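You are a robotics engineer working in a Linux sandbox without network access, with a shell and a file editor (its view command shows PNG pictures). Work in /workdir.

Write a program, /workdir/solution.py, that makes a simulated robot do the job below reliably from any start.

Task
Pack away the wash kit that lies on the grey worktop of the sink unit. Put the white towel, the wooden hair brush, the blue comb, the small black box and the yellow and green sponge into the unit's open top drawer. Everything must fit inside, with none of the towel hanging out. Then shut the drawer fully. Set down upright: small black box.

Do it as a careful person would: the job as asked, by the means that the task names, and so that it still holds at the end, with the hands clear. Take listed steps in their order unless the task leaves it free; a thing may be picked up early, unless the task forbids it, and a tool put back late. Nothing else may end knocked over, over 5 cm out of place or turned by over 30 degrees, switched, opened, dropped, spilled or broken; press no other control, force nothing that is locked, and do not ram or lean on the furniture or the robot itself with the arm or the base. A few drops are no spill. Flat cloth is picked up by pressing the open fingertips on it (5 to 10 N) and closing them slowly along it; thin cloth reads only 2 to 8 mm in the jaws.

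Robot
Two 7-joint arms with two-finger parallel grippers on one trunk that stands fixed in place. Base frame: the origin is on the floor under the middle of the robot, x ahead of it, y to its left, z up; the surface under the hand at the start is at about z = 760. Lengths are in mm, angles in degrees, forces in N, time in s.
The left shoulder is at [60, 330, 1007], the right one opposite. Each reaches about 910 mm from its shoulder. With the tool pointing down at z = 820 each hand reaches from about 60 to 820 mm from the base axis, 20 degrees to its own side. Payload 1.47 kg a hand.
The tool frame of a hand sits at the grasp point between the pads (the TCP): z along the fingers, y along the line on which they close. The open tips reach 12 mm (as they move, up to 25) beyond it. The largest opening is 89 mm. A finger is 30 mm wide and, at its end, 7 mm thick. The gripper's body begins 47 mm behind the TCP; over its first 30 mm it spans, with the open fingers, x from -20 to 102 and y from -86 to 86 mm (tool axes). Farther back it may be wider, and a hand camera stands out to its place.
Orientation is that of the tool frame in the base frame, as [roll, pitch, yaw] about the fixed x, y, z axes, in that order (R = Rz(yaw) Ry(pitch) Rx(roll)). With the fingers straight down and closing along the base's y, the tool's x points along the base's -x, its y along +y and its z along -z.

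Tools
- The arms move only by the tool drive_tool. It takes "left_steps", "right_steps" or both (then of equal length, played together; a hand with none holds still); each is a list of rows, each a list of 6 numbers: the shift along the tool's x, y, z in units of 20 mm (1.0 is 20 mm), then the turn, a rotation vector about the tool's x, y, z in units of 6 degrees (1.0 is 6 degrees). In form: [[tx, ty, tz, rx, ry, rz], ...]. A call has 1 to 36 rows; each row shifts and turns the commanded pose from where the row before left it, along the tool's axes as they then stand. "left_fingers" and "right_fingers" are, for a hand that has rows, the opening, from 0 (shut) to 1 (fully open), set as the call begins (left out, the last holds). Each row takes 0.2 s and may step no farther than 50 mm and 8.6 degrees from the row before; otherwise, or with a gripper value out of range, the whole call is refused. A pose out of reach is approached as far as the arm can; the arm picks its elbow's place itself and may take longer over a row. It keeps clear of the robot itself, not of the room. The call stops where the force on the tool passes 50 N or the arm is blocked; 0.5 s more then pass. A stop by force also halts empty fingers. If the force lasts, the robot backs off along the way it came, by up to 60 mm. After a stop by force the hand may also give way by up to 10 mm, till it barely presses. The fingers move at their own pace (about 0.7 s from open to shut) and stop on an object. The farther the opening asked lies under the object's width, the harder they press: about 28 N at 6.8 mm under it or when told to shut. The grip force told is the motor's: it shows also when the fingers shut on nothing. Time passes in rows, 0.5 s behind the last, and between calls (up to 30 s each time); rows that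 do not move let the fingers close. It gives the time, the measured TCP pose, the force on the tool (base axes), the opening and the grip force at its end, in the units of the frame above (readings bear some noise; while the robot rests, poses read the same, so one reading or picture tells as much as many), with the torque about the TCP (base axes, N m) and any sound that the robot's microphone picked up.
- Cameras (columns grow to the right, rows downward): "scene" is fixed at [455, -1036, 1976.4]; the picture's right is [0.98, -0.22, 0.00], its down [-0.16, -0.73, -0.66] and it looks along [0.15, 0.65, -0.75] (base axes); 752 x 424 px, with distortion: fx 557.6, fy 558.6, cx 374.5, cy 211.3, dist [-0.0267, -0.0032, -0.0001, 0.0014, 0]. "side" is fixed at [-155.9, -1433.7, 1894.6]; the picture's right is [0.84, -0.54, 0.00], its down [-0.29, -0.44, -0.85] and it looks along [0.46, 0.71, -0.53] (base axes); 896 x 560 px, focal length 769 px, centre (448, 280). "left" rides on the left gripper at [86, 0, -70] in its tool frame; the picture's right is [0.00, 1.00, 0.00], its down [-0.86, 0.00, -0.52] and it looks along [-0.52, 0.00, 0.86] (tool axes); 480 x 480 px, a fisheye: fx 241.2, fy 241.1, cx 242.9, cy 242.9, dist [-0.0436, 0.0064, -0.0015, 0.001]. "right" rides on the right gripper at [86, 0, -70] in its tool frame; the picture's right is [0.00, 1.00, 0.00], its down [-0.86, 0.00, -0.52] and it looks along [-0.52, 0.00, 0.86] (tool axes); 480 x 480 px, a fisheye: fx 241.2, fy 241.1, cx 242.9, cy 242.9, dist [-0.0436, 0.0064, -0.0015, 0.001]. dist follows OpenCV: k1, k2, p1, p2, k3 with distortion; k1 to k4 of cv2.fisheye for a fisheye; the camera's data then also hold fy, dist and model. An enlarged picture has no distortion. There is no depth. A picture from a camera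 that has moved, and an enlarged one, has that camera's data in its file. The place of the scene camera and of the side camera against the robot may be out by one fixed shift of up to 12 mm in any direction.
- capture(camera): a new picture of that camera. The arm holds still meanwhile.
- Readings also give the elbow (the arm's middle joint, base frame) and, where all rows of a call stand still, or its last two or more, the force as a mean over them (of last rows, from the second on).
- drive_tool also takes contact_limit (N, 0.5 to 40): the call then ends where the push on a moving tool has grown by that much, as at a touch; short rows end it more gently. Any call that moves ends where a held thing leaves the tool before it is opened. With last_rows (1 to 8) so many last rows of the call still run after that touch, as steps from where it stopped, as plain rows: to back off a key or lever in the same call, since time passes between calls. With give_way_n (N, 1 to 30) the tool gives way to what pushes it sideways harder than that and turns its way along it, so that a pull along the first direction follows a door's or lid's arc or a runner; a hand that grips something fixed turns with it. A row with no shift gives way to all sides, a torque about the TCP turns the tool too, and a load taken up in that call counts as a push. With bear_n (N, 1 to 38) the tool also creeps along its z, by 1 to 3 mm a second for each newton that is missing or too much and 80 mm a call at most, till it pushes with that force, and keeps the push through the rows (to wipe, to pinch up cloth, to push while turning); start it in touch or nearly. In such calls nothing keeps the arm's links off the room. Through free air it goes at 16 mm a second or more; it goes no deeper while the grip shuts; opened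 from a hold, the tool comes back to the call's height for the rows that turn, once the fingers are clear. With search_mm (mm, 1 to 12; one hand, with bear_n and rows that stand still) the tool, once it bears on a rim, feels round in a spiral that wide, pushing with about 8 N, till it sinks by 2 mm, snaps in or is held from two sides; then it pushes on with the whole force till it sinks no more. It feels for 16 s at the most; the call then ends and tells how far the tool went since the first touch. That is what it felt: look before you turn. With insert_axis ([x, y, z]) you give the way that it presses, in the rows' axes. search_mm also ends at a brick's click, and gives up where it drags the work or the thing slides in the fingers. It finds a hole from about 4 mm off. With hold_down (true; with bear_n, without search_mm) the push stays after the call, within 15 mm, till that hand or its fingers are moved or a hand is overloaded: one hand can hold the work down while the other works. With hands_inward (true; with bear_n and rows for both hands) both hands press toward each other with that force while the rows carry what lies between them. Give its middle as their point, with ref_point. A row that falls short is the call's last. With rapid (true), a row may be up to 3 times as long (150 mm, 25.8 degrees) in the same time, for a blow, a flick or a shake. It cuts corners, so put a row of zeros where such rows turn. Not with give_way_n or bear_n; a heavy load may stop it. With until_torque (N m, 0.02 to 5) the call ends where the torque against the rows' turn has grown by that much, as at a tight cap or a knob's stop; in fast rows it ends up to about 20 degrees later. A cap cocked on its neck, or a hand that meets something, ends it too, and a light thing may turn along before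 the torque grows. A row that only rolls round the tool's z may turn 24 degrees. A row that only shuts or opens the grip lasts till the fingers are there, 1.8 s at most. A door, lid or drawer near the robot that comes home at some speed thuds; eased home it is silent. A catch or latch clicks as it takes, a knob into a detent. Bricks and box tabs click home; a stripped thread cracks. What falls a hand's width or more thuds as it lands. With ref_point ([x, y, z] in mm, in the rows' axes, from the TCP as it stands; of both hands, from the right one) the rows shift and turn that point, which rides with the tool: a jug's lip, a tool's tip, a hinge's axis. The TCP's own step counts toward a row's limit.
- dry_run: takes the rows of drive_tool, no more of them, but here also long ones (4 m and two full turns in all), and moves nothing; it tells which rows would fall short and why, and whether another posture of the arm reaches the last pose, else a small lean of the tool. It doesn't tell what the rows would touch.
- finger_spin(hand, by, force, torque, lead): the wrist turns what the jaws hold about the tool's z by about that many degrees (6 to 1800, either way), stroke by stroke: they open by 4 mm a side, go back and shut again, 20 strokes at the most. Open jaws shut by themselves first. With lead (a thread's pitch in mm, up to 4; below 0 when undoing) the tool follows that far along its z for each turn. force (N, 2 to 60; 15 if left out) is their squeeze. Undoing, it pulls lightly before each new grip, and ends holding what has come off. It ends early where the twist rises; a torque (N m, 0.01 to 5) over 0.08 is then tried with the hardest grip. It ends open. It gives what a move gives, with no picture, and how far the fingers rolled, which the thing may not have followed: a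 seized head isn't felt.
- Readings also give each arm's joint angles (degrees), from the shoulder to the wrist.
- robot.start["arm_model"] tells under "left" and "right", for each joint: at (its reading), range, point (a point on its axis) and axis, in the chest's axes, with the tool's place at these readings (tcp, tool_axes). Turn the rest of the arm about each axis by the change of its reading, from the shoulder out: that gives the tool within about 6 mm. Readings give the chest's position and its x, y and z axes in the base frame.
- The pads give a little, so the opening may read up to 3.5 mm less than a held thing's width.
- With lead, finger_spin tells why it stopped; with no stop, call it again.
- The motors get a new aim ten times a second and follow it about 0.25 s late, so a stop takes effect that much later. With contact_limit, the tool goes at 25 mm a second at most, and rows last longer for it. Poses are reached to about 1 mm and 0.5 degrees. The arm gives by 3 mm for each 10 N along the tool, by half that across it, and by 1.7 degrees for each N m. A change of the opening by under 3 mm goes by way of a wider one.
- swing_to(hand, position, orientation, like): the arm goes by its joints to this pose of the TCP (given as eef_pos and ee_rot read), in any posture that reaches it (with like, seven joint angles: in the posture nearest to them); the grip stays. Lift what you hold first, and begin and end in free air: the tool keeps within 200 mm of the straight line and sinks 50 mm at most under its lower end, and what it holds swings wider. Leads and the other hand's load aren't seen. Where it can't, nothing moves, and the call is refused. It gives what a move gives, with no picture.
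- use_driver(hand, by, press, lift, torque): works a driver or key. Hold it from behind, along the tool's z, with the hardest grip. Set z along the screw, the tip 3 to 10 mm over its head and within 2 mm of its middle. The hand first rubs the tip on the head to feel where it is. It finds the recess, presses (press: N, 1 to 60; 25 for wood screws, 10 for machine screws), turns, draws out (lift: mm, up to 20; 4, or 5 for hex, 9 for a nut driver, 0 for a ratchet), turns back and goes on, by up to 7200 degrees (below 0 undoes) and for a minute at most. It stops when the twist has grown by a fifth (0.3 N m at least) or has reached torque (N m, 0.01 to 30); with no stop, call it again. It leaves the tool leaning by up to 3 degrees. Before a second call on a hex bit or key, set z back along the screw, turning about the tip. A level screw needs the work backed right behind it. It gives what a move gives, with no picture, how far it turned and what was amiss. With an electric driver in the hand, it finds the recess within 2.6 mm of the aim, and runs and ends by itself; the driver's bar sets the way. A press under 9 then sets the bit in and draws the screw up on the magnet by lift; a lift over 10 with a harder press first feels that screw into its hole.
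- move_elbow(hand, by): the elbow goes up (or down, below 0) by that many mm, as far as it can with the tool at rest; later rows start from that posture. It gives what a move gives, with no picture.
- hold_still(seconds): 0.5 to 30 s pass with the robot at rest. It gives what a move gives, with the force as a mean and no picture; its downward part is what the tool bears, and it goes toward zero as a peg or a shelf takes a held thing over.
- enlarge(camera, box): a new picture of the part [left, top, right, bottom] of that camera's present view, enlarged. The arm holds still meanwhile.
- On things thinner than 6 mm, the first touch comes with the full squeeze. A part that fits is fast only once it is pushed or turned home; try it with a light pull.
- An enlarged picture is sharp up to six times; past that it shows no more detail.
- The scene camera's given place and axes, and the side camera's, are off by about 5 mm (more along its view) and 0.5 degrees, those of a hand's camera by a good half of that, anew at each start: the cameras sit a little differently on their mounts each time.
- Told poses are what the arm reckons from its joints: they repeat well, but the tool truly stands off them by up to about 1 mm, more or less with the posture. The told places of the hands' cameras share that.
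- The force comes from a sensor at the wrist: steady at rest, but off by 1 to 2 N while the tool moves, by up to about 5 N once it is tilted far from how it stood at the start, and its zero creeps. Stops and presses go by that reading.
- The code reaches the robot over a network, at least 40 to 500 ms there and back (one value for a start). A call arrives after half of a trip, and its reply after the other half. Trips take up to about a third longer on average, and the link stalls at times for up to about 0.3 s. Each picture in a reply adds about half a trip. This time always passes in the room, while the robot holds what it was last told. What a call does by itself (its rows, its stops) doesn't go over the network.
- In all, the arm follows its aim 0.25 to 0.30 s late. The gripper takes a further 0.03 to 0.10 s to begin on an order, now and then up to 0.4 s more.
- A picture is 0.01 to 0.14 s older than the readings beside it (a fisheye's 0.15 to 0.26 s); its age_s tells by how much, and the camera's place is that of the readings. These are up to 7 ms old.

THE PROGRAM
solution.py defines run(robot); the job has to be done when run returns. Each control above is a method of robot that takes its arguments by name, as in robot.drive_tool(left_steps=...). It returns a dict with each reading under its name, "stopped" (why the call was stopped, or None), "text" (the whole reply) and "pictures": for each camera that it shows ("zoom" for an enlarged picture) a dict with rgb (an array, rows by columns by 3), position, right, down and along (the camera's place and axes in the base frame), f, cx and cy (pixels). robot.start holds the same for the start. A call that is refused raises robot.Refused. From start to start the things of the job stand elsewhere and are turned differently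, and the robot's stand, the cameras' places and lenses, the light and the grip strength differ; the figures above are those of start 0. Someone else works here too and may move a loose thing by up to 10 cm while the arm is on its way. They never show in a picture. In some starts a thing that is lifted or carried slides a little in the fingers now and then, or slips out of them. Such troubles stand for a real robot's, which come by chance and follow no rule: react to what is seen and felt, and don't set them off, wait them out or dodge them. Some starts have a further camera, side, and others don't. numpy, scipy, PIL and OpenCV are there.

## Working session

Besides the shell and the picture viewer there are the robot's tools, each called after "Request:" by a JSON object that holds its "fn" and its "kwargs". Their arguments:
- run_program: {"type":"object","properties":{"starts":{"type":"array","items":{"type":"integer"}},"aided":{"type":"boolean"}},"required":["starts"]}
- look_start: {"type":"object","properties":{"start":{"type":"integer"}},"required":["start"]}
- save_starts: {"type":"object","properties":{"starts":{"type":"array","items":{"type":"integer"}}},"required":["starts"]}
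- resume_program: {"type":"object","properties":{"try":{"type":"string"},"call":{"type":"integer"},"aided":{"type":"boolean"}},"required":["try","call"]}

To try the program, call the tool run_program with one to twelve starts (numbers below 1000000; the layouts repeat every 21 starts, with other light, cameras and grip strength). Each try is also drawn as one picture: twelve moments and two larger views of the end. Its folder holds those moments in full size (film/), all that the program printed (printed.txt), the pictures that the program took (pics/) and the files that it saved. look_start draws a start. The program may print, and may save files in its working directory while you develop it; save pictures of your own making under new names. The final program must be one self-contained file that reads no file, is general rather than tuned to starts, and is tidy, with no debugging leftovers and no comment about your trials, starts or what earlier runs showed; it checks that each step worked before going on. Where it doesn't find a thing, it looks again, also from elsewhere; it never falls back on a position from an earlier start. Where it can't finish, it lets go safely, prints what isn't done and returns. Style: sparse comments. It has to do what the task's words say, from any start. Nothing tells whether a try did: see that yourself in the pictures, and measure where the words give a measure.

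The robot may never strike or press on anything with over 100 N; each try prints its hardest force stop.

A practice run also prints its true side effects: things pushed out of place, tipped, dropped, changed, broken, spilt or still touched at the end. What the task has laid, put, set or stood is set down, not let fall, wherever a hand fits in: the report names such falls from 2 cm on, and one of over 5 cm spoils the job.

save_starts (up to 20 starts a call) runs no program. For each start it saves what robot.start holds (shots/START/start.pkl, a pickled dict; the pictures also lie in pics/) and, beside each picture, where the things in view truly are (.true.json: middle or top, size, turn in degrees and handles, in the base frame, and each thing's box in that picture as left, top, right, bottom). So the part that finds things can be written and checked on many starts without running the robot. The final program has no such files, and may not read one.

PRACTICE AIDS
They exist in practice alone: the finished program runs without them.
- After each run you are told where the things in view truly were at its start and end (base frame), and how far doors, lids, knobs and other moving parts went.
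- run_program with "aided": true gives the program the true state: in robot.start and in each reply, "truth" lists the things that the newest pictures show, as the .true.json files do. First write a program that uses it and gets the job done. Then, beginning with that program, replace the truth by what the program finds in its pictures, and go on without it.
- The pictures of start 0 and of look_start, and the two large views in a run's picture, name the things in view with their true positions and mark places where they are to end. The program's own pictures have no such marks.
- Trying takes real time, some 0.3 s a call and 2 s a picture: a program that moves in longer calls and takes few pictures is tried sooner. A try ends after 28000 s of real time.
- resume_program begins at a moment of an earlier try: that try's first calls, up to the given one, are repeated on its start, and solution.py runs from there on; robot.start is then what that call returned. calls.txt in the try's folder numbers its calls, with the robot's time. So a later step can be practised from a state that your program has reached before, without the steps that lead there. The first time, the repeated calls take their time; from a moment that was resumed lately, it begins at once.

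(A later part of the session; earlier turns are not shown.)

```bash
cd /workdir && ls && wc -l src/*.py && cat build.py && cat src/10_models.py src/20_camera.py
```

```text
build.py
dev
mont.py
pics
runs
shots
solution.py
src
start0
summ.py
summ2.py
   73 src/10_models.py
  105 src/20_camera.py
  138 src/30_unit.py
  311 src/40_things.py
   74 src/45_cloth.py
  220 src/50_arms.py
  392 src/60_plan.py
  403 src/70_job.py
 1716 total
import glob,sys
s=''.join(open(f).read() for f in sorted(glob.glob('/workdir/src/*.py')))
clean=''.join(l for l in s.splitlines(True) if not l.rstrip().endswith('#dbg'))
open('/workdir/dev/sol.py','w').write(s+'\ndef log(*a): pass\n')
if sys.argv[1:]==['final']: open('/workdir/solution.py','w').write(clean)
elif len(sys.argv)>1: open('/workdir/solution.py','w').write(s+open('/workdir/dev/debug.py').read()+''.join(open(f).read() for f in sys.argv[1:] if f!='-'))
"""Pack the wash kit into the open top drawer of the sink unit and shut the drawer.

Work is done in the unit's frame: the origin lies on the floor under the worktop's front
edge, in line with the drawer's middle; u points into the unit, v to its left, z up.
A pose is (u, v, z, yaw, tilt, roll): the camera side of the hand faces `yaw`, and `tilt`
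swings the fingers from straight down toward that side.
"""
import contextlib
import functools
import heapq
import itertools
from dataclasses import dataclass, field, replace

import cv2
import numpy as np
from scipy import fft, ndimage
from scipy.optimize import least_squares, minimize
from scipy.spatial import cKDTree
from scipy.spatial.transform import Rotation

# The sink unit. Along u, the drawer's parts are given for the shut drawer.
TOP, TOP_UNDER, TOP_RIGHT, TOP_LEFT, TOP_BACK = 910.0, 872.0, -219.0, 1100.0, 635.0
SINK_RIM, SINK_BOWL = (91.0, 363.0), (128.5, 398.0, 497.0, 865.0)
FLOOR, WALL_TOP, WALL_IN, WALL_OUT = 760.0, 835.0, 155.0, 168.0
PANEL_OUT, PANEL_IN, PANEL_TOP, PANEL_HALF = 41.4, 59.5, 866.0, 198.5
INNER_FRONT, INNER_BACK = 72.0, 558.0
BAR_U, BAR_Z, BAR_HALF, BAR_RADIUS = 4.4, 796.0, 98.0, 6.0
JUG_HEIGHT, JUG_FOOT, JUG_RIM, JUG_HANDLE = 145.0, 49.5, 60.5, 102.0

SHOULDER = {"left": (60.0, 330.0, 1007.0), "right": (60.0, -330.0, 1007.0)}
UPPER_ARM, FOREARM, WRIST_BACK, WRIST_ASIDE = 298.0, 351.0, 247.0, 76.0
REACH_MIN, REACH_MAX = 215.0, 638.0
OPEN = 88.8


def tip_reach(width):
    """How far the fingertips stand beyond the TCP at this opening."""
    return float(np.interp(width, [0, 14, 27, 40, 53, 71, OPEN], [25.2, 25.5, 25.2, 24.3, 22.5, 18.5, 12.4]))


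def wrap(angle, period=360.0):
    return (angle + period / 2) % period - period / 2


def heading(angle):
    return np.array([np.cos(np.radians(angle)), np.sin(np.radians(angle))])


def bearing(vector):
    vector = np.asarray(vector)
    return np.degrees(np.arctan2(vector[..., 1], vector[..., 0]))


def turn_z(angle):
    c, s = heading(angle)
    return np.array([[c, -s, 0], [s, c, 0], [0, 0, 1.0]])


def corners(low, high):
    return np.array(list(itertools.product(*zip(low, high))), float)


def tool_axes(poses):
    yaw, tilt, roll = np.moveaxis(np.asarray(poses, float)[..., 3:6], -1, 0)
    return Rotation.from_euler("ZYX", np.stack([yaw, -tilt, roll + 180], -1), degrees=True).as_matrix()


def raised(pose, by):
    return np.asarray(pose, float) + [0, 0, by, 0, 0, 0]


class Trouble(Exception):
    """A step did not go as planned."""


class View:
    """A picture with its camera, placed in the base frame or, by `placed`, in the unit's."""

    def __init__(self, picture, hand=None, width=OPEN):
        self.rgb = np.asarray(picture["rgb"])[..., :3].astype(np.float32)
        self.origin = np.array(picture["position"], float)
        self.axes = np.array([picture["right"], picture["down"], picture["along"]], float)
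        self.focal = np.array([picture["f"], picture.get("fy", picture["f"])], float)
        self.centre = np.array([picture["cx"], picture["cy"]], float)
        self.model = picture.get("model")
        self.dist = np.array(picture.get("dist", np.zeros(5)), float)
        self.hand = hand
        self.size = self.rgb.shape[1::-1]
        self.log = np.log(self.rgb.mean(2) + 10)
        self.clear = np.ones(self.log.shape, bool)
        if self.model == "fisheye":
            rows, cols = np.indices(self.log.shape)
            self.clear = np.hypot(cols - self.centre[0], rows - self.centre[1]) < 1.04 * self.focal[0]
        if hand:
            self.clear &= ~self._own_hand(width)

    def _own_hand(self, width):
        tool = np.array([[0, 1, 0], [-0.857, 0, -0.516], [-0.516, 0, 0.857]]).T @ self.axes
        tip, half = tip_reach(width), width / 2
        parts = [corners((-30, -54, -100), (30, 54, -44))]
        for side in (-1, 1):
            parts.append(corners((-17, side * (half - 1), tip - 43), (17, side * (half + 14), tip + 1)))
            parts.append(np.vstack([corners((-16, side * (half - 1), tip - 52), (16, side * (half + 15), tip - 36)),
                                    corners((-16, side * 5, -70), (16, side * (half * 0.8 + 54), -44))]))
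        mask = np.zeros(self.log.shape, np.uint8)
        steps = np.linspace(0, 1, 5)[:, None, None, None]
        for part in parts:
            points = (part[:, None] * steps + part[None] * (1 - steps)).reshape(-1, 3)
            points = self.origin + (points - [86, 0, -70]) @ tool
            points = points[(points - self.origin) @ self.axes[2] > 3]
            cv2.fillConvexPoly(mask, cv2.convexHull(np.int32(self.project(points).clip(-9e3, 9e3))), 1)
        grow = 2 * int(self.focal[0] / 45) + 1
        return cv2.dilate(mask, np.ones((grow, grow), np.uint8)) > 0

    def placed(self, unit):
        view = object.__new__(View)
        view.__dict__.update(self.__dict__)
        origin, axes = self.origin, self.axes
        if self.hand:
            error = unit.mounts[self.hand]
            origin = origin + error[:3] @ axes
            axes = Rotation.from_rotvec(error[3:], degrees=True).as_matrix() @ axes
        view.origin, view.axes = unit.point(origin), axes @ turn_z(unit.yaw)
        return view

    def project(self, points):
        x, y, z = np.moveaxis((np.asarray(points, float) - self.origin) @ self.axes.T, -1, 0)
        k = self.dist
        if self.model == "fisheye":
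            r = np.hypot(x, y) + 1e-9
            angle = np.arctan2(r, z)
            t = np.minimum(angle, 1.5) ** 2
            gain = angle * (1 + t * (k[0] + t * (k[1] + t * (k[2] + t * k[3])))) / r
            a, b = x * gain, y * gain
        else:
            a, b = x / np.maximum(z, 1e-3), y / np.maximum(z, 1e-3)
            t = np.minimum(a * a + b * b, 2.0)
            gain = 1 + t * (k[0] + t * (k[1] + t * k[4]))
            a, b = (a * gain + 2 * k[2] * a * b + k[3] * (t + 2 * np.minimum(a * a, 2)),
                    b * gain + 2 * k[3] * a * b + k[2] * (t + 2 * np.minimum(b * b, 2)))
        return np.stack([a, b], -1) * self.focal + self.centre

    def rays(self, pixels):
        pixels = np.asarray(pixels, float)
        flat = ((pixels - self.centre) / self.focal).reshape(-1, 1, 2)
        if self.model == "fisheye":
            flat = cv2.fisheye.undistortPoints(flat, np.eye(3), self.dist[:4])
        elif self.model:
            flat = cv2.undistortPoints(flat, np.eye(3), self.dist)
        rays = np.c_[flat.reshape(-1, 2), np.ones(len(flat))] @ self.axes
        return (rays / np.linalg.norm(rays, axis=1)[:, None]).reshape(pixels.shape[:-1] + (3,))

    def on_plane(self, rays, z):
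        return self.origin + rays * ((z - self.origin[2]) / np.minimum(rays[..., 2:], -1e-3))

    def sample(self, image, pixels):
        at = [pixels[..., 1].clip(-9, 9e3), pixels[..., 0].clip(-9, 9e3)]
        return ndimage.map_coordinates(np.asarray(image, np.float32), at, order=1)

    def shows(self, pixels):
        return self.sample(self.clear, pixels) > 0.99


def plane_grid(us, vs, z):
    u, v = np.meshgrid(us, vs, indexing="ij")
    return np.stack([u, v, np.full(u.shape, float(z))], -1)


def hidden(origin, points, boxes):
    """Whether any of the boxes (low, high) lies between the origin and each point."""
    way = points - origin
    way = np.where(np.abs(way) < 1e-6, 1e-6, way)
    result = np.zeros(points.shape[:-1], bool)
    for low, high in boxes:
        a, b = (np.add(low, 1) - origin) / way, (np.add(high, -1) - origin) / way
        enter, leave = np.minimum(a, b).max(-1), np.maximum(a, b).min(-1)
        result |= (enter < leave) & (enter < 1) & (leave > 0)
    return result
```

```bash
cd /workdir && cat src/30_unit.py src/40_things.py
```

```text
@dataclass
class Unit:
    """Where the sink unit stands, how far its drawer is out, and the hand cameras' mounting errors."""
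    x: float
    y: float
    yaw: float
    pull: float
    mounts: dict = field(default_factory=lambda: {hand: np.zeros(6) for hand in SHOULDER})

    def point(self, base_point):
        return (np.asarray(base_point, float) - [self.x, self.y, 0]) @ turn_z(self.yaw)

    def worktop(self):
        return [((0, TOP_RIGHT, TOP_UNDER), (TOP_BACK, TOP_LEFT, TOP))]

    def drawer(self):
        out = self.pull
        front, back = PANEL_IN - out, INNER_BACK - out
        return [((PANEL_OUT - out, -PANEL_HALF, 690), (front, PANEL_HALF, PANEL_TOP)),
                ((front, -WALL_OUT, 730), (INNER_FRONT - out, WALL_OUT, WALL_TOP)),
                ((front, WALL_IN, 730), (back, WALL_OUT, WALL_TOP)),
                ((front, -WALL_OUT, 730), (back, -WALL_IN, WALL_TOP)),
                ((BAR_U - BAR_RADIUS - out, -BAR_HALF, BAR_Z - BAR_RADIUS),
                 (BAR_U + BAR_RADIUS - out, BAR_HALF, BAR_Z + BAR_RADIUS))]

    def support(self, place):
        """The height of the surface under this place, or None over the sink or the room's floor."""
        u, v = place[:2]
        if 0 <= u <= TOP_BACK and TOP_RIGHT <= v <= TOP_LEFT:
            in_bowl = SINK_BOWL[0] < u < SINK_BOWL[2] and SINK_BOWL[1] < v < SINK_BOWL[3]
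            return None if in_bowl else TOP
        return FLOOR if INNER_FRONT - self.pull < u < 0 and abs(v) < WALL_IN else None


def unit_edges(pull, spacing, from_front=False):
    """Points on the unit's edges: place, axis across the edge, side that is brighter (0: either), part of the drawer."""
    reach = max(INNER_FRONT + 25 - pull, -30)
    lines = [((PANEL_OUT - pull, -190), (PANEL_OUT - pull, 190), PANEL_TOP, 1, 1),
             ((PANEL_IN - pull, -190), (PANEL_IN - pull, 190), PANEL_TOP, -1, 1),
             ((INNER_FRONT - pull, -140), (INNER_FRONT - pull, 140), WALL_TOP, -1, 1),
             ((0, TOP_RIGHT + 15), (0, 600), TOP_UNDER if from_front else TOP, 0, 0),
             ((15, TOP_RIGHT), (550, TOP_RIGHT), TOP, 0, 0),
             ((SINK_BOWL[0], 450), (SINK_BOWL[0], 800), TOP, -1, 0),
             ((175, SINK_BOWL[1]), (450, SINK_BOWL[1]), TOP, -1, 0)]
    for v, bright in ((-WALL_OUT, 1), (-WALL_IN, -1), (WALL_IN, 1), (WALL_OUT, -1)):
        lines.append(((min(INNER_FRONT + 15 - pull, reach - 60), v), (reach, v), WALL_TOP, bright, 0))
    rows = []
    for start, end, z, bright, moves in lines:
        count = int(np.hypot(*np.subtract(end, start)) / spacing) + 2
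        rows += [(*p, z, int(start[1] == end[1]), bright, moves) for p in np.linspace(start, end, count)]
    rows = np.array(rows)
    return rows[:, :3], rows[:, 3].astype(int), rows[:, 4], rows[:, 5]


def unit_guesses(views, pull=350.0, cell=6.0, count=4):
    """The best matches of the unit's edges to the pictures, over all places in reach and all turns."""
    half, border = int(1000 / cell), int(1000 / cell)
    axis = np.arange(-half - border, half + border + 1) * cell
    points, across, bright, _ = unit_edges(pull, 30)
    slopes = []
    for view in views:
        smooth, maps = ndimage.gaussian_filter(view.log, 0.6), {}
        for z in set(points[:, 2]):
            pixels = view.project(plane_grid(axis, axis, z))
            shown = ndimage.binary_erosion(view.shows(pixels), iterations=2)
            slope = np.array(np.gradient(ndimage.gaussian_filter(view.sample(smooth, pixels), 0.7))) * shown
            maps[z] = np.float32(slope / (np.hypot(*slope) + 0.03))
        slopes.append(maps)
    best, best_yaw = np.full((2 * half + 1,) * 2, -np.inf), np.zeros((2 * half + 1,) * 2)
    for yaw in np.arange(-180, 180, 2.0):
        turn = np.float32(turn_z(yaw))
        cells = np.round((points @ turn.T)[:, :2] / cell).astype(int) + border
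        total = 0
        for view, maps in zip(views, slopes):
            score, cache = np.zeros(best.shape, np.float32), {}
            for (i, j), z, k, sign in zip(cells, points[:, 2], across, bright):
                if (z, k, sign) not in cache:
                    along = maps[z][0] * turn[0, k] + maps[z][1] * turn[1, k]
                    cache[z, k, sign] = along * np.float32(sign) if sign else np.abs(along) * np.float32(0.6)
                score += cache[z, k, sign][i:i + 2 * half + 1, j:j + 2 * half + 1]
            slack = 3 if view.hand else 7
            total = total + cv2.dilate(score, np.ones((slack, slack), np.uint8))
        best_yaw[total > best] = yaw
        best = np.maximum(best, total)
    guesses = []
    for _ in range(count):
        i, j = np.unravel_index(np.argmax(best), best.shape)
        guesses.append(Unit((i - half) * cell, (j - half) * cell, best_yaw[i, j], pull))
        best[max(i - 4, 0):i + 5, max(j - 4, 0):j + 5] = -np.inf
    return guesses


def match_edges(view, unit, span):
    """Look across each edge of the unit for the sharpest step within `span` mm."""
    points, across, bright, moves = unit_edges(unit.pull, 14, view.origin[0] < 0)
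    pixels = view.project(points)
    tangent = view.project(points + np.eye(3)[1 - across]) - pixels
    tangent /= np.linalg.norm(tangent, axis=1)[:, None] + 1e-9
    normal = tangent[:, ::-1] * [1, -1]
    scale = np.sum((view.project(points + np.eye(3)[across]) - pixels) * normal, 1)
    normal *= np.sign(scale)[:, None]
    offsets = np.linspace(-1, 1, 25) * np.maximum(span * np.abs(scale), 1.5)[:, None]
    line = pixels[:, None] + offsets[..., None] * normal[:, None]
    smooth = ndimage.gaussian_filter(view.log, 0.6)
    step = sum(sign * view.sample(smooth, line + (sign * 0.7 * normal + shift * tangent)[:, None])
               for sign in (-1, 1) for shift in (-2, 0, 2)) / 3
    step = np.where(bright[:, None] == 0, np.abs(step), step * bright[:, None])
    peak = step.argmax(1)
    seen = view.shows(line).all(1) & ~hidden(view.origin, points, unit.worktop() + unit.drawer()[:4])
    seen &= np.abs(scale) > 0.12
    good = seen & (step.max(1) > 0.04) & (peak > 0) & (peak < 24)
    return points[good], moves[good], line[good, peak[good]], normal[good], int(seen.sum())


def fit_unit(views, unit, spans=(14, 8, 5, 4)):
    """Refine the unit on hand camera pictures; also gives the edge points that agree."""
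    def unpack(p):
        return Unit(*p[:4], {"left": p[4:10], "right": p[10:16]})

    values = np.r_[unit.x, unit.y, unit.yaw, unit.pull, unit.mounts["left"], unit.mounts["right"]]
    prior = np.r_[values[:4], np.zeros(12)]
    spread = np.r_[100, 100, 20, 60, np.tile([1.5] * 3 + [0.2] * 3, 2)]
    for span in spans:
        start = unpack(values.copy())
        matches = [match_edges(view.placed(start), start, span) for view in views]

        def misses(p):
            trial = unpack(p)
            return np.concatenate([np.sum((view.placed(trial).project(points - np.outer(moves, [trial.pull - start.pull, 0, 0]))
                                           - found) * normal, 1) for view, (points, moves, found, normal, _) in zip(views, matches)])

        for scale in (span / 4, span / 6, span / 9):
            weights = 1 / np.hypot(1, misses(values) / scale)
            values = least_squares(lambda p: np.r_[misses(p) * weights, (p - prior) / spread], values, x_scale=spread, max_nfev=3).x
    agree = int(np.sum(np.abs(misses(values)) < 0.8))
    return unpack(values.copy()), agree, agree / max(sum(m[4] for m in matches), 1)


SIZES = {"brush": (92.0, 49.0, 37.0), "comb": (175.0, 40.0, 4.0), "box": (34.0, 30.0, 40.0), "sponge": (90.0, 60.0, 32.0)}
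ROUNDING = {"brush": 21.0, "comb": 2.0, "box": 1.0, "sponge": 8.0}
BRISTLES, HANDLE_LENGTH, HANDLE_WIDTH = 15.0, 92.0, 16.0


@dataclass
class Thing:
    """A rigid thing. For the brush, place and size are its head's, and the handle points against `yaw`."""
    name: str
    place: np.ndarray
    yaw: float
    base: float
    size: tuple
    error: float = 0.0

    @property
    def in_drawer(self):
        return bool(self.base < TOP - 30)

    @property
    def upright(self):
        return self.size[2] == SIZES[self.name][2]

    @property
    def stowed(self):
        return self.in_drawer and (self.upright or self.name != "box")

    @property
    def overhangs(self):
        """Whether one end juts out over the drawer, far enough for the fingers."""
        along, across = np.abs(heading(self.yaw))
        return not self.in_drawer and abs(self.place[1]) < WALL_IN - 15 and self.place[0] + 24 + 40 * across < 72 * along

    def moved(self, place, yaw, base):
        return Thing(self.name, np.array(place, float), yaw, base, self.size)

    def world(self, points):
        return points @ turn_z(self.yaw).T + [*self.place, self.base]

    def blocks(self):
        half = np.array(self.size) / 2
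        blocks = [((0, 0, half[2]), half, min(ROUNDING[self.name], half[1]))]
        if self.name == "brush":
            blocks.append(((-half[0] - HANDLE_LENGTH / 2, 0, half[2]), (HANDLE_LENGTH / 2, HANDLE_WIDTH / 2, half[2]), 0))
        return [(*self.world(np.array(centre)), *half, self.yaw, radius) for centre, half, radius in blocks]

    def rim(self, z, inset=0.0):
        """Points round the main part at this height, in the thing's own axes."""
        radius = min(ROUNDING[self.name], self.size[1] / 2)
        arcs = [(np.array(self.size[:2]) / 2 - radius) * np.sign(heading(q + 45)) + (radius - inset) * heading(q + a)
                for q in (0, 90, 180, 270) for a in (0, 22, 45, 68, 90)]
        return np.c_[arcs, np.full(len(arcs), z)]

    def coloured_part(self):
        if self.name == "brush":
            return np.vstack([self.rim(BRISTLES + 2), self.rim(self.size[2] - 6), self.rim(self.size[2], 6)])
        return np.vstack([self.rim(0), self.rim(self.size[2])])

    def footprint(self):
        """Points that cover the thing as seen from above, in its own axes."""
        half = np.array(self.size[:2]) / 2
        points = plane_grid(*[np.linspace(-h, h, int(h / 11) + 2) for h in half], 0).reshape(-1, 3)
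        if self.name == "brush":
            handle = plane_grid(-half[0] - np.linspace(15, HANDLE_LENGTH, 5), [-HANDLE_WIDTH / 2, HANDLE_WIDTH / 2], 0)
            points = np.vstack([points, handle.reshape(-1, 3)])
        return points


class Colours:
    """White-balanced colour ratios of a picture, and the pixels that look at the worktop or into the drawer."""

    def __init__(self, view, unit):
        self.view, self.unit = view, unit
        rgb = np.log(cv2.GaussianBlur(view.rgb, (0, 0), 0.7) + 6)
        self.bright = rgb.mean(2)
        self.rays = view.rays(np.stack(np.indices(view.log.shape)[::-1], -1))
        top, rim = view.on_plane(self.rays, TOP + 15), view.on_plane(self.rays, WALL_TOP)
        on_top = (top[..., 0] > -25) & (top[..., 0] < TOP_BACK) & (top[..., 1] > TOP_RIGHT - 25) & (top[..., 1] < 470)
        inside = (rim[..., 0] > INNER_FRONT - unit.pull - 25) & (top[..., 0] < 0) & (np.abs(rim[..., 1]) < WALL_OUT + 15)
        self.area = (on_top | inside | (view.origin[2] < TOP + 25)) & view.clear
        grey = self.area & (self.bright > np.log(45))
        rgb -= np.median((rgb - self.bright[..., None])[grey], 0) if grey.any() else 0
        self.red, self.green, self.blue = np.moveaxis(rgb, -1, 0)
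        self.tint = rgb.max(2) - rgb.min(2)

    def grain(self, fine, coarse, span):
        """How rough the picture is round each pixel; single edges hardly count."""
        detail = np.abs(ndimage.gaussian_filter(self.view.log, fine) - ndimage.gaussian_filter(self.view.log, coarse))
        return cv2.medianBlur(np.uint8((detail * 4000).clip(0, 255)), span) / 4000

    def mask(self, name):
        red, green, blue = self.red, self.green, self.blue
        if name == "comb":
            mask = (blue - red > 0.24) & (blue - green > 0.1)
        elif name == "brush":
            mask = (red - green > 0.22) & (red - blue > 0.36)
        elif name == "sponge":
            mask = (green - blue > 0.2) & (green - red > 0.2) | (green - blue > 0.4) & (red - green < 0.27)
        else:
            level = cv2.resize(np.uint8(np.exp(self.bright).clip(0, 255)), None, fx=0.25, fy=0.25)
            span = 2 * int(self.view.focal[0] / 14) + 1
            level = cv2.morphologyEx(cv2.medianBlur(level, 3), cv2.MORPH_CLOSE, np.ones((span, span), np.uint8))
            level = cv2.resize(cv2.blur(level, (5, 5)), self.view.size)
            mask = (np.exp(self.bright) < 0.55 * level) & (self.tint < 0.35)
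        mask = np.uint8(mask & self.area & (self.bright > np.log(14) if name != "box" else True))
        if name == "box":
            return cv2.morphologyEx(mask, cv2.MORPH_OPEN, np.ones((3, 3), np.uint8))
        mask = cv2.morphologyEx(mask, cv2.MORPH_CLOSE, np.ones((5, 5), np.uint8))
        return cv2.morphologyEx(mask, cv2.MORPH_OPEN, np.ones((3, 3), np.uint8))

    def covered(self, thing, grow):
        mask = np.zeros(self.bright.shape, np.uint8)
        for u, v, z, *half, yaw, _ in thing.blocks():
            half = np.array(half) + grow
            points = plane_grid(np.linspace(-1, 1, 5), [-1, 1], 0).reshape(-1, 3)
            points = np.vstack([points + [0, 0, 1], points - [0, 0, 1]]) * half @ turn_z(yaw).T + [u, v, z]
            cv2.fillConvexPoly(mask, cv2.convexHull(np.int32(self.view.project(points).clip(-9e3, 9e3))), 1)
        return mask > 0

    def confirms(self, thing):
        """Whether the thing still shows where it is expected."""
        if thing.name == "box":
            seen = self._match_box(thing.world(np.array([0, 0, 20])) - self.view.origin, [thing.size])
            if seen and seen.error < 5:
                return np.linalg.norm(seen.place - thing.place) < 9
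        half = np.array(thing.size[:2]) / 2 - 7
        pixels = self.view.project(thing.world(plane_grid(*[np.linspace(-h, h, 9) for h in half], 0.75 * thing.size[2])))
        shown = self.view.shows(pixels)
        return shown.sum() < 10 or self.view.sample(self.mask(thing.name), pixels)[shown].mean() > 0.6

    def find(self, name, known):
        """The best fit of the thing's shape to a blob of its colour, or None."""
        mask = self.mask(name)
        if name == "box":
            for other in known.keys() - {"box"}:
                mask[self.covered(known[other], 1)] = 0
        contours = cv2.findContours(mask, cv2.RETR_EXTERNAL, cv2.CHAIN_APPROX_NONE)[0]
        outlines = [c[:, 0] for c in sorted(contours, key=cv2.contourArea)[-8:] if len(c) > 12]
        if name == "box":
            blobs = [self.rays[outline[:, 1], outline[:, 0]] for outline in outlines]
            ways = [rays.mean(0) for rays in blobs if 12 < self._spread(rays) < 55]
            ways += [known["box"].world(np.array([0, 0, 20])) - self.view.origin] if "box" in known else []
            others = [part for other in known.keys() - {"box"} for part in known[other].blocks()]
            usual = known["box"].size if "box" in known and known["box"].error < 1.5 else SIZES["box"]
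            fits = [fit for way in ways if (fit := self._match_box(way, sorted(resting_shapes(name), key=lambda shape: shape != usual)))
                    and (fit.error < 3 or gaps(fit.world(np.array([[0, 0, 2.0]])), others)[0] > 10)]
        else:
            cut = cv2.dilate(np.uint8(~self.area), np.ones((5, 5), np.uint8), borderValue=1) > 0
            fits = [self._fit(name, outline, cut) for outline in outlines]
        return min((fit for fit in fits if fit and fit.error < 6), key=lambda fit: fit.error, default=None)

    def _spread(self, rays):
        return np.linalg.norm(rays - rays.mean(0), axis=1).max() * np.linalg.norm(self._facing(rays.mean(0), 20)[2] - self.view.origin)

    def _facing(self, way, height):
        """The surface that this line of sight meets, the point at that height over it, and two axes across the line."""
        ahead = way / np.linalg.norm(way)
        base = TOP if self.view.origin[2] > TOP + height and self.view.on_plane(ahead, TOP + height)[0] > -12 else FLOOR
        side = np.cross(ahead, self.view.axes[1])
        side /= np.linalg.norm(side)
        return ahead, base, self.view.on_plane(ahead, base + height), np.array([side, np.cross(ahead, side)])

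    def _match_box(self, way, shapes, cell=0.8, half=75):
        """Lay the box's outline on the sharp steps round this line of sight; in doubt, the first shape wins."""
        view = self.view
        ahead, base, middle, plane = self._facing(way, 20)
        distance = np.linalg.norm(middle - view.origin)
        pixel = distance / view.focal[0]
        pixels = view.project(middle + plane_grid(*[np.arange(-half, half + 1) * cell] * 2, 0)[..., :2] @ plane)
        if ahead[2] > -0.4 or not view.shows(pixels[half, half][None])[0]:
            return None
        light = view.sample(ndimage.gaussian_filter(view.log, max(0.4 * cell / pixel, 0.4)), pixels)
        slope = np.stack([ndimage.gaussian_filter(light, max(0.4 * pixel / cell, 0.7), order=k) for k in ((1, 0), (0, 1))], -1)
        shown = np.float32(view.shows(pixels))
        slope *= shown[..., None] / np.hypot(np.linalg.norm(slope, axis=-1), 0.06 * cell / max(pixel, cell))[..., None]

        def outline(shape, u, v, yaw):
            rays = corners(np.multiply(shape, (-0.5, -0.5, 0)), np.multiply(shape, (0.5, 0.5, 1))) @ turn_z(yaw).T + [u, v, base] - view.origin
            hull = cv2.convexHull(np.float32(rays @ plane.T / (rays @ ahead)[:, None] * distance / cell + half))[:, 0]
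            sides = np.roll(hull, -1, 0) - hull
            points = hull + sides * np.linspace(0.04, 0.96, 24)[:, None, None]
            normals = np.broadcast_to(sides[:, ::-1] * [1, -1] / (24 * np.linalg.norm(sides, axis=1).sum()), points.shape)
            return points.reshape(-1, 2), normals.reshape(-1, 2)

        def misfit(p, shape):
            points, normals = outline(shape, *p)
            match = sum(ndimage.map_coordinates(slope[..., k], points.T, order=1) @ normals[:, k] for k in (0, 1))
            share = ndimage.map_coordinates(shown, points.T, order=1) @ np.linalg.norm(normals, axis=1)
            return 1 - match / (0.25 + 0.75 * share)

        fits = []
        for shape in shapes:
            starts = []
            for yaw in range(0, 180, 6):
                points, normals = outline(shape, *middle[:2], yaw)
                stencil = np.zeros((2 * half - 59, 2 * half - 59, 2), np.float32)
                np.add.at(stencil, tuple(np.round(points - 30).astype(int).clip(0, len(stencil) - 1).T), normals)
                _, score, _, (col, row) = cv2.minMaxLoc(cv2.matchTemplate(np.float32(slope), stencil, cv2.TM_CCORR))
                place = view.on_plane(middle + (np.array([row, col]) - 30) * cell @ plane - view.origin, middle[2])
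                starts.append((score, *place[:2], yaw))
            for _, *start in sorted(starts)[-3:]:
                simplex = np.vstack([start, start + np.diag([1.0, 1.0, 3.0])])
                fit = minimize(misfit, start, (shape,), "Nelder-Mead", options={"initial_simplex": simplex, "xatol": 0.1, "fatol": 1e-3})
                error = 0.6 * pixel + 10 * fit.fun + (0.4 + 0.6 * pixel) * (shape != shapes[0])
                fits.append(Thing("box", fit.x[:2], fit.x[2], base, shape, error))
        best = min(fits, key=lambda fit: fit.error)
        self.dbg = [round(float(min(f.error for f in fits if f.size == sh)), 1) for sh in shapes]  #dbg
        points = outline(best.size, *best.place, best.yaw)[0]
        inner, outer = ((points.mean(0) + (points - points.mean(0)) * k).T for k in (0.75, 1.4))
        around = ndimage.map_coordinates(light, outer, order=1)[ndimage.map_coordinates(shown, outer, order=1) > 0.9]
        dark = len(around) and np.percentile(around, 30) - np.percentile(ndimage.map_coordinates(light, inner, order=1), 15) > 0.3
        body = view.project(best.world(plane_grid([-8, 0, 8], [-8, 0, 8], best.size[2])))
        colour = np.median(view.sample(self.blue - self.red, body))
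        self.dbg.append(round(float(colour), 2))  #dbg
        return best if dark and abs(colour) < 0.18 and self._rests(best, base) else None

    def _rests(self, thing, base):
        return self.unit.support((min(thing.place[0], -1) if base == FLOOR else thing.place[0], thing.place[1])) == base

    def _fit(self, name, outline, cut):
        view, size = self.view, SIZES[name]
        rays = self.rays[outline[:, 1], outline[:, 0]]
        is_cut = cut[outline[:, 1], outline[:, 0]]
        ahead, base, middle, plane = self._facing(rays.mean(0), size[2] / 2)
        distance = np.linalg.norm(middle - view.origin)
        ways = np.array([heading(a) for a in range(0, 360, 10)])

        def flat(vectors):
            return vectors @ plane.T / (vectors @ ahead)[:, None] * distance

        seen = flat(rays)
        area = cv2.contourArea(np.float32(seen))
        usual = size[0] * size[1] * -ahead[2] + size[2] * np.sqrt(size[0] * size[1] * (1 - ahead[2] ** 2))
        if not 0.25 * usual < area < 1.9 * usual or ahead[2] > -0.4:
            return None
        extent = seen @ ways.T
        open_ended = ((extent > extent.max(0) - 1.0) & is_cut[:, None]).mean(0) > 0.3 * (extent > extent.max(0) - 1.0).mean(0)
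        extent = extent.max(0)
        (_, _, angle), best = cv2.minAreaRect(np.float32(view.on_plane(rays, middle[2])[:, :2])), None
        pixel = distance / view.focal[0]
        for shape in resting_shapes(name):
            thing = Thing(name, middle[:2], 0.0, base, shape)
            points = thing.coloured_part()

            def misses(p):
                world = points @ turn_z(p[2]).T + [p[0], p[1], base + p[4]]
                miss = (flat(world - view.origin) @ ways.T).max(0) + p[3] - extent
                return np.r_[np.where(open_ended, np.minimum(miss, 0), miss), p[3] / pixel, p[4] / (0.2 if base == TOP else 4),
                             (p[:2] - middle[:2]) / 200]

            for yaw in (angle, angle + 90):
                fit = least_squares(misses, [*middle[:2], yaw, 0, 0], loss="soft_l1", max_nfev=25)
                error = np.sqrt(np.mean(fit.fun[:len(ways)] ** 2)) + 0.6 * pixel + 4 * open_ended.mean()
                error += 0.15 * (shape[2] != size[2]) + 0.3 * abs(fit.x[3])
                if best is None or error < best.error:
                    best = Thing(name, fit.x[:2], fit.x[2], base + max(fit.x[4], 0), shape, error)
        if not self._rests(best, base):
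            return None
        if name == "brush":
            self._aim_handle(best)
        return best

    def _aim_handle(self, brush):
        """Turn the brush so that its dark handle lies behind the head."""
        along = -brush.size[0] / 2 - np.linspace(10, HANDLE_LENGTH - 8, 14)
        strips = plane_grid(along, [-17, -3, 0, 3, 17], brush.size[2] - 8)
        scores = {}
        for yaw in brush.yaw + np.r_[np.arange(-14, 15), np.arange(166, 195)]:
            pixels = self.view.project(brush.moved(brush.place, yaw, brush.base).world(strips))
            light = self.view.sample(self.bright, pixels)
            dark = (light[:, [0, 4]].mean(1) - light[:, 1:4].mean(1)) * self.view.shows(pixels).all(1)
            scores[yaw] = dark.clip(-0.3, 1.2).mean()
        yaw = max(scores, key=scores.get)
        if scores[yaw] > 0.15:
            brush.yaw = yaw
        else:
            brush.error += 2.5


def resting_shapes(name):
    a, b, c = SIZES[name]
    return {"box": [(a, b, c), (c, a, b), (c, b, a)], "sponge": [(a, b, c), (a, c, b)]}.get(name, [(a, b, c)])


def jug_outline_match(scene, grid, band):
    """For each place of the clear jug, how much greener the picture is inside its outline, where it is about as bright."""
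    view = scene.view
    green, bright = (cv2.GaussianBlur(layer, (0, 0), 1.2) for layer in (scene.green - scene.red, scene.bright))
    usable = ndimage.binary_erosion(view.clear & (scene.tint < 0.16) & (scene.bright > np.log(45)), iterations=3)
    towards, flare = view.origin - grid, (JUG_RIM - JUG_FOOT) / JUG_HEIGHT
    tangent = np.arccos(((JUG_FOOT + flare * towards[..., 2]) / np.linalg.norm(towards[..., :2], axis=-1)).clip(-1, 1))
    total = 0
    for height, share in [(h, s) for h in range(10, 136, 25) for s in (-1, 1)] + [(0, s) for s in (-0.6, -0.3, 0, 0.3, 0.6)]:
        way = np.radians(bearing(towards)) + share * tangent
        way = np.stack([np.cos(way), np.sin(way), 0 * way], -1)
        inner, outer = (view.project(grid + [0, 0, height] + way * (JUG_FOOT + flare * height + d)) for d in (-band, band))
        greener, brighter = (view.sample(layer, inner) - view.sample(layer, outer) for layer in (green, bright))
        counts = (view.sample(usable, inner) > 0.99) & (view.sample(usable, outer) > 0.99) & (brighter > -0.3) & (brighter < 0.08)
        total = total + greener.clip(-0.05, 0.05) * counts
    return ndimage.gaussian_filter(total, 1)


def find_jug(scenes):
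    grid = plane_grid(np.arange(60, TOP_BACK - 45, 8.0), np.arange(TOP_RIGHT + 50, 400, 8.0), TOP)
    for band, pictures in ((13, scenes), (4, [scene for scene in scenes if scene.view.hand])):
        total = sum(jug_outline_match(scene, grid, band) for scene in pictures)
        place = grid[np.unravel_index(np.argmax(total), total.shape)][:2]
        grid = plane_grid(*(place[:, None] + np.arange(-20, 21, 2)), TOP)
    return place
```

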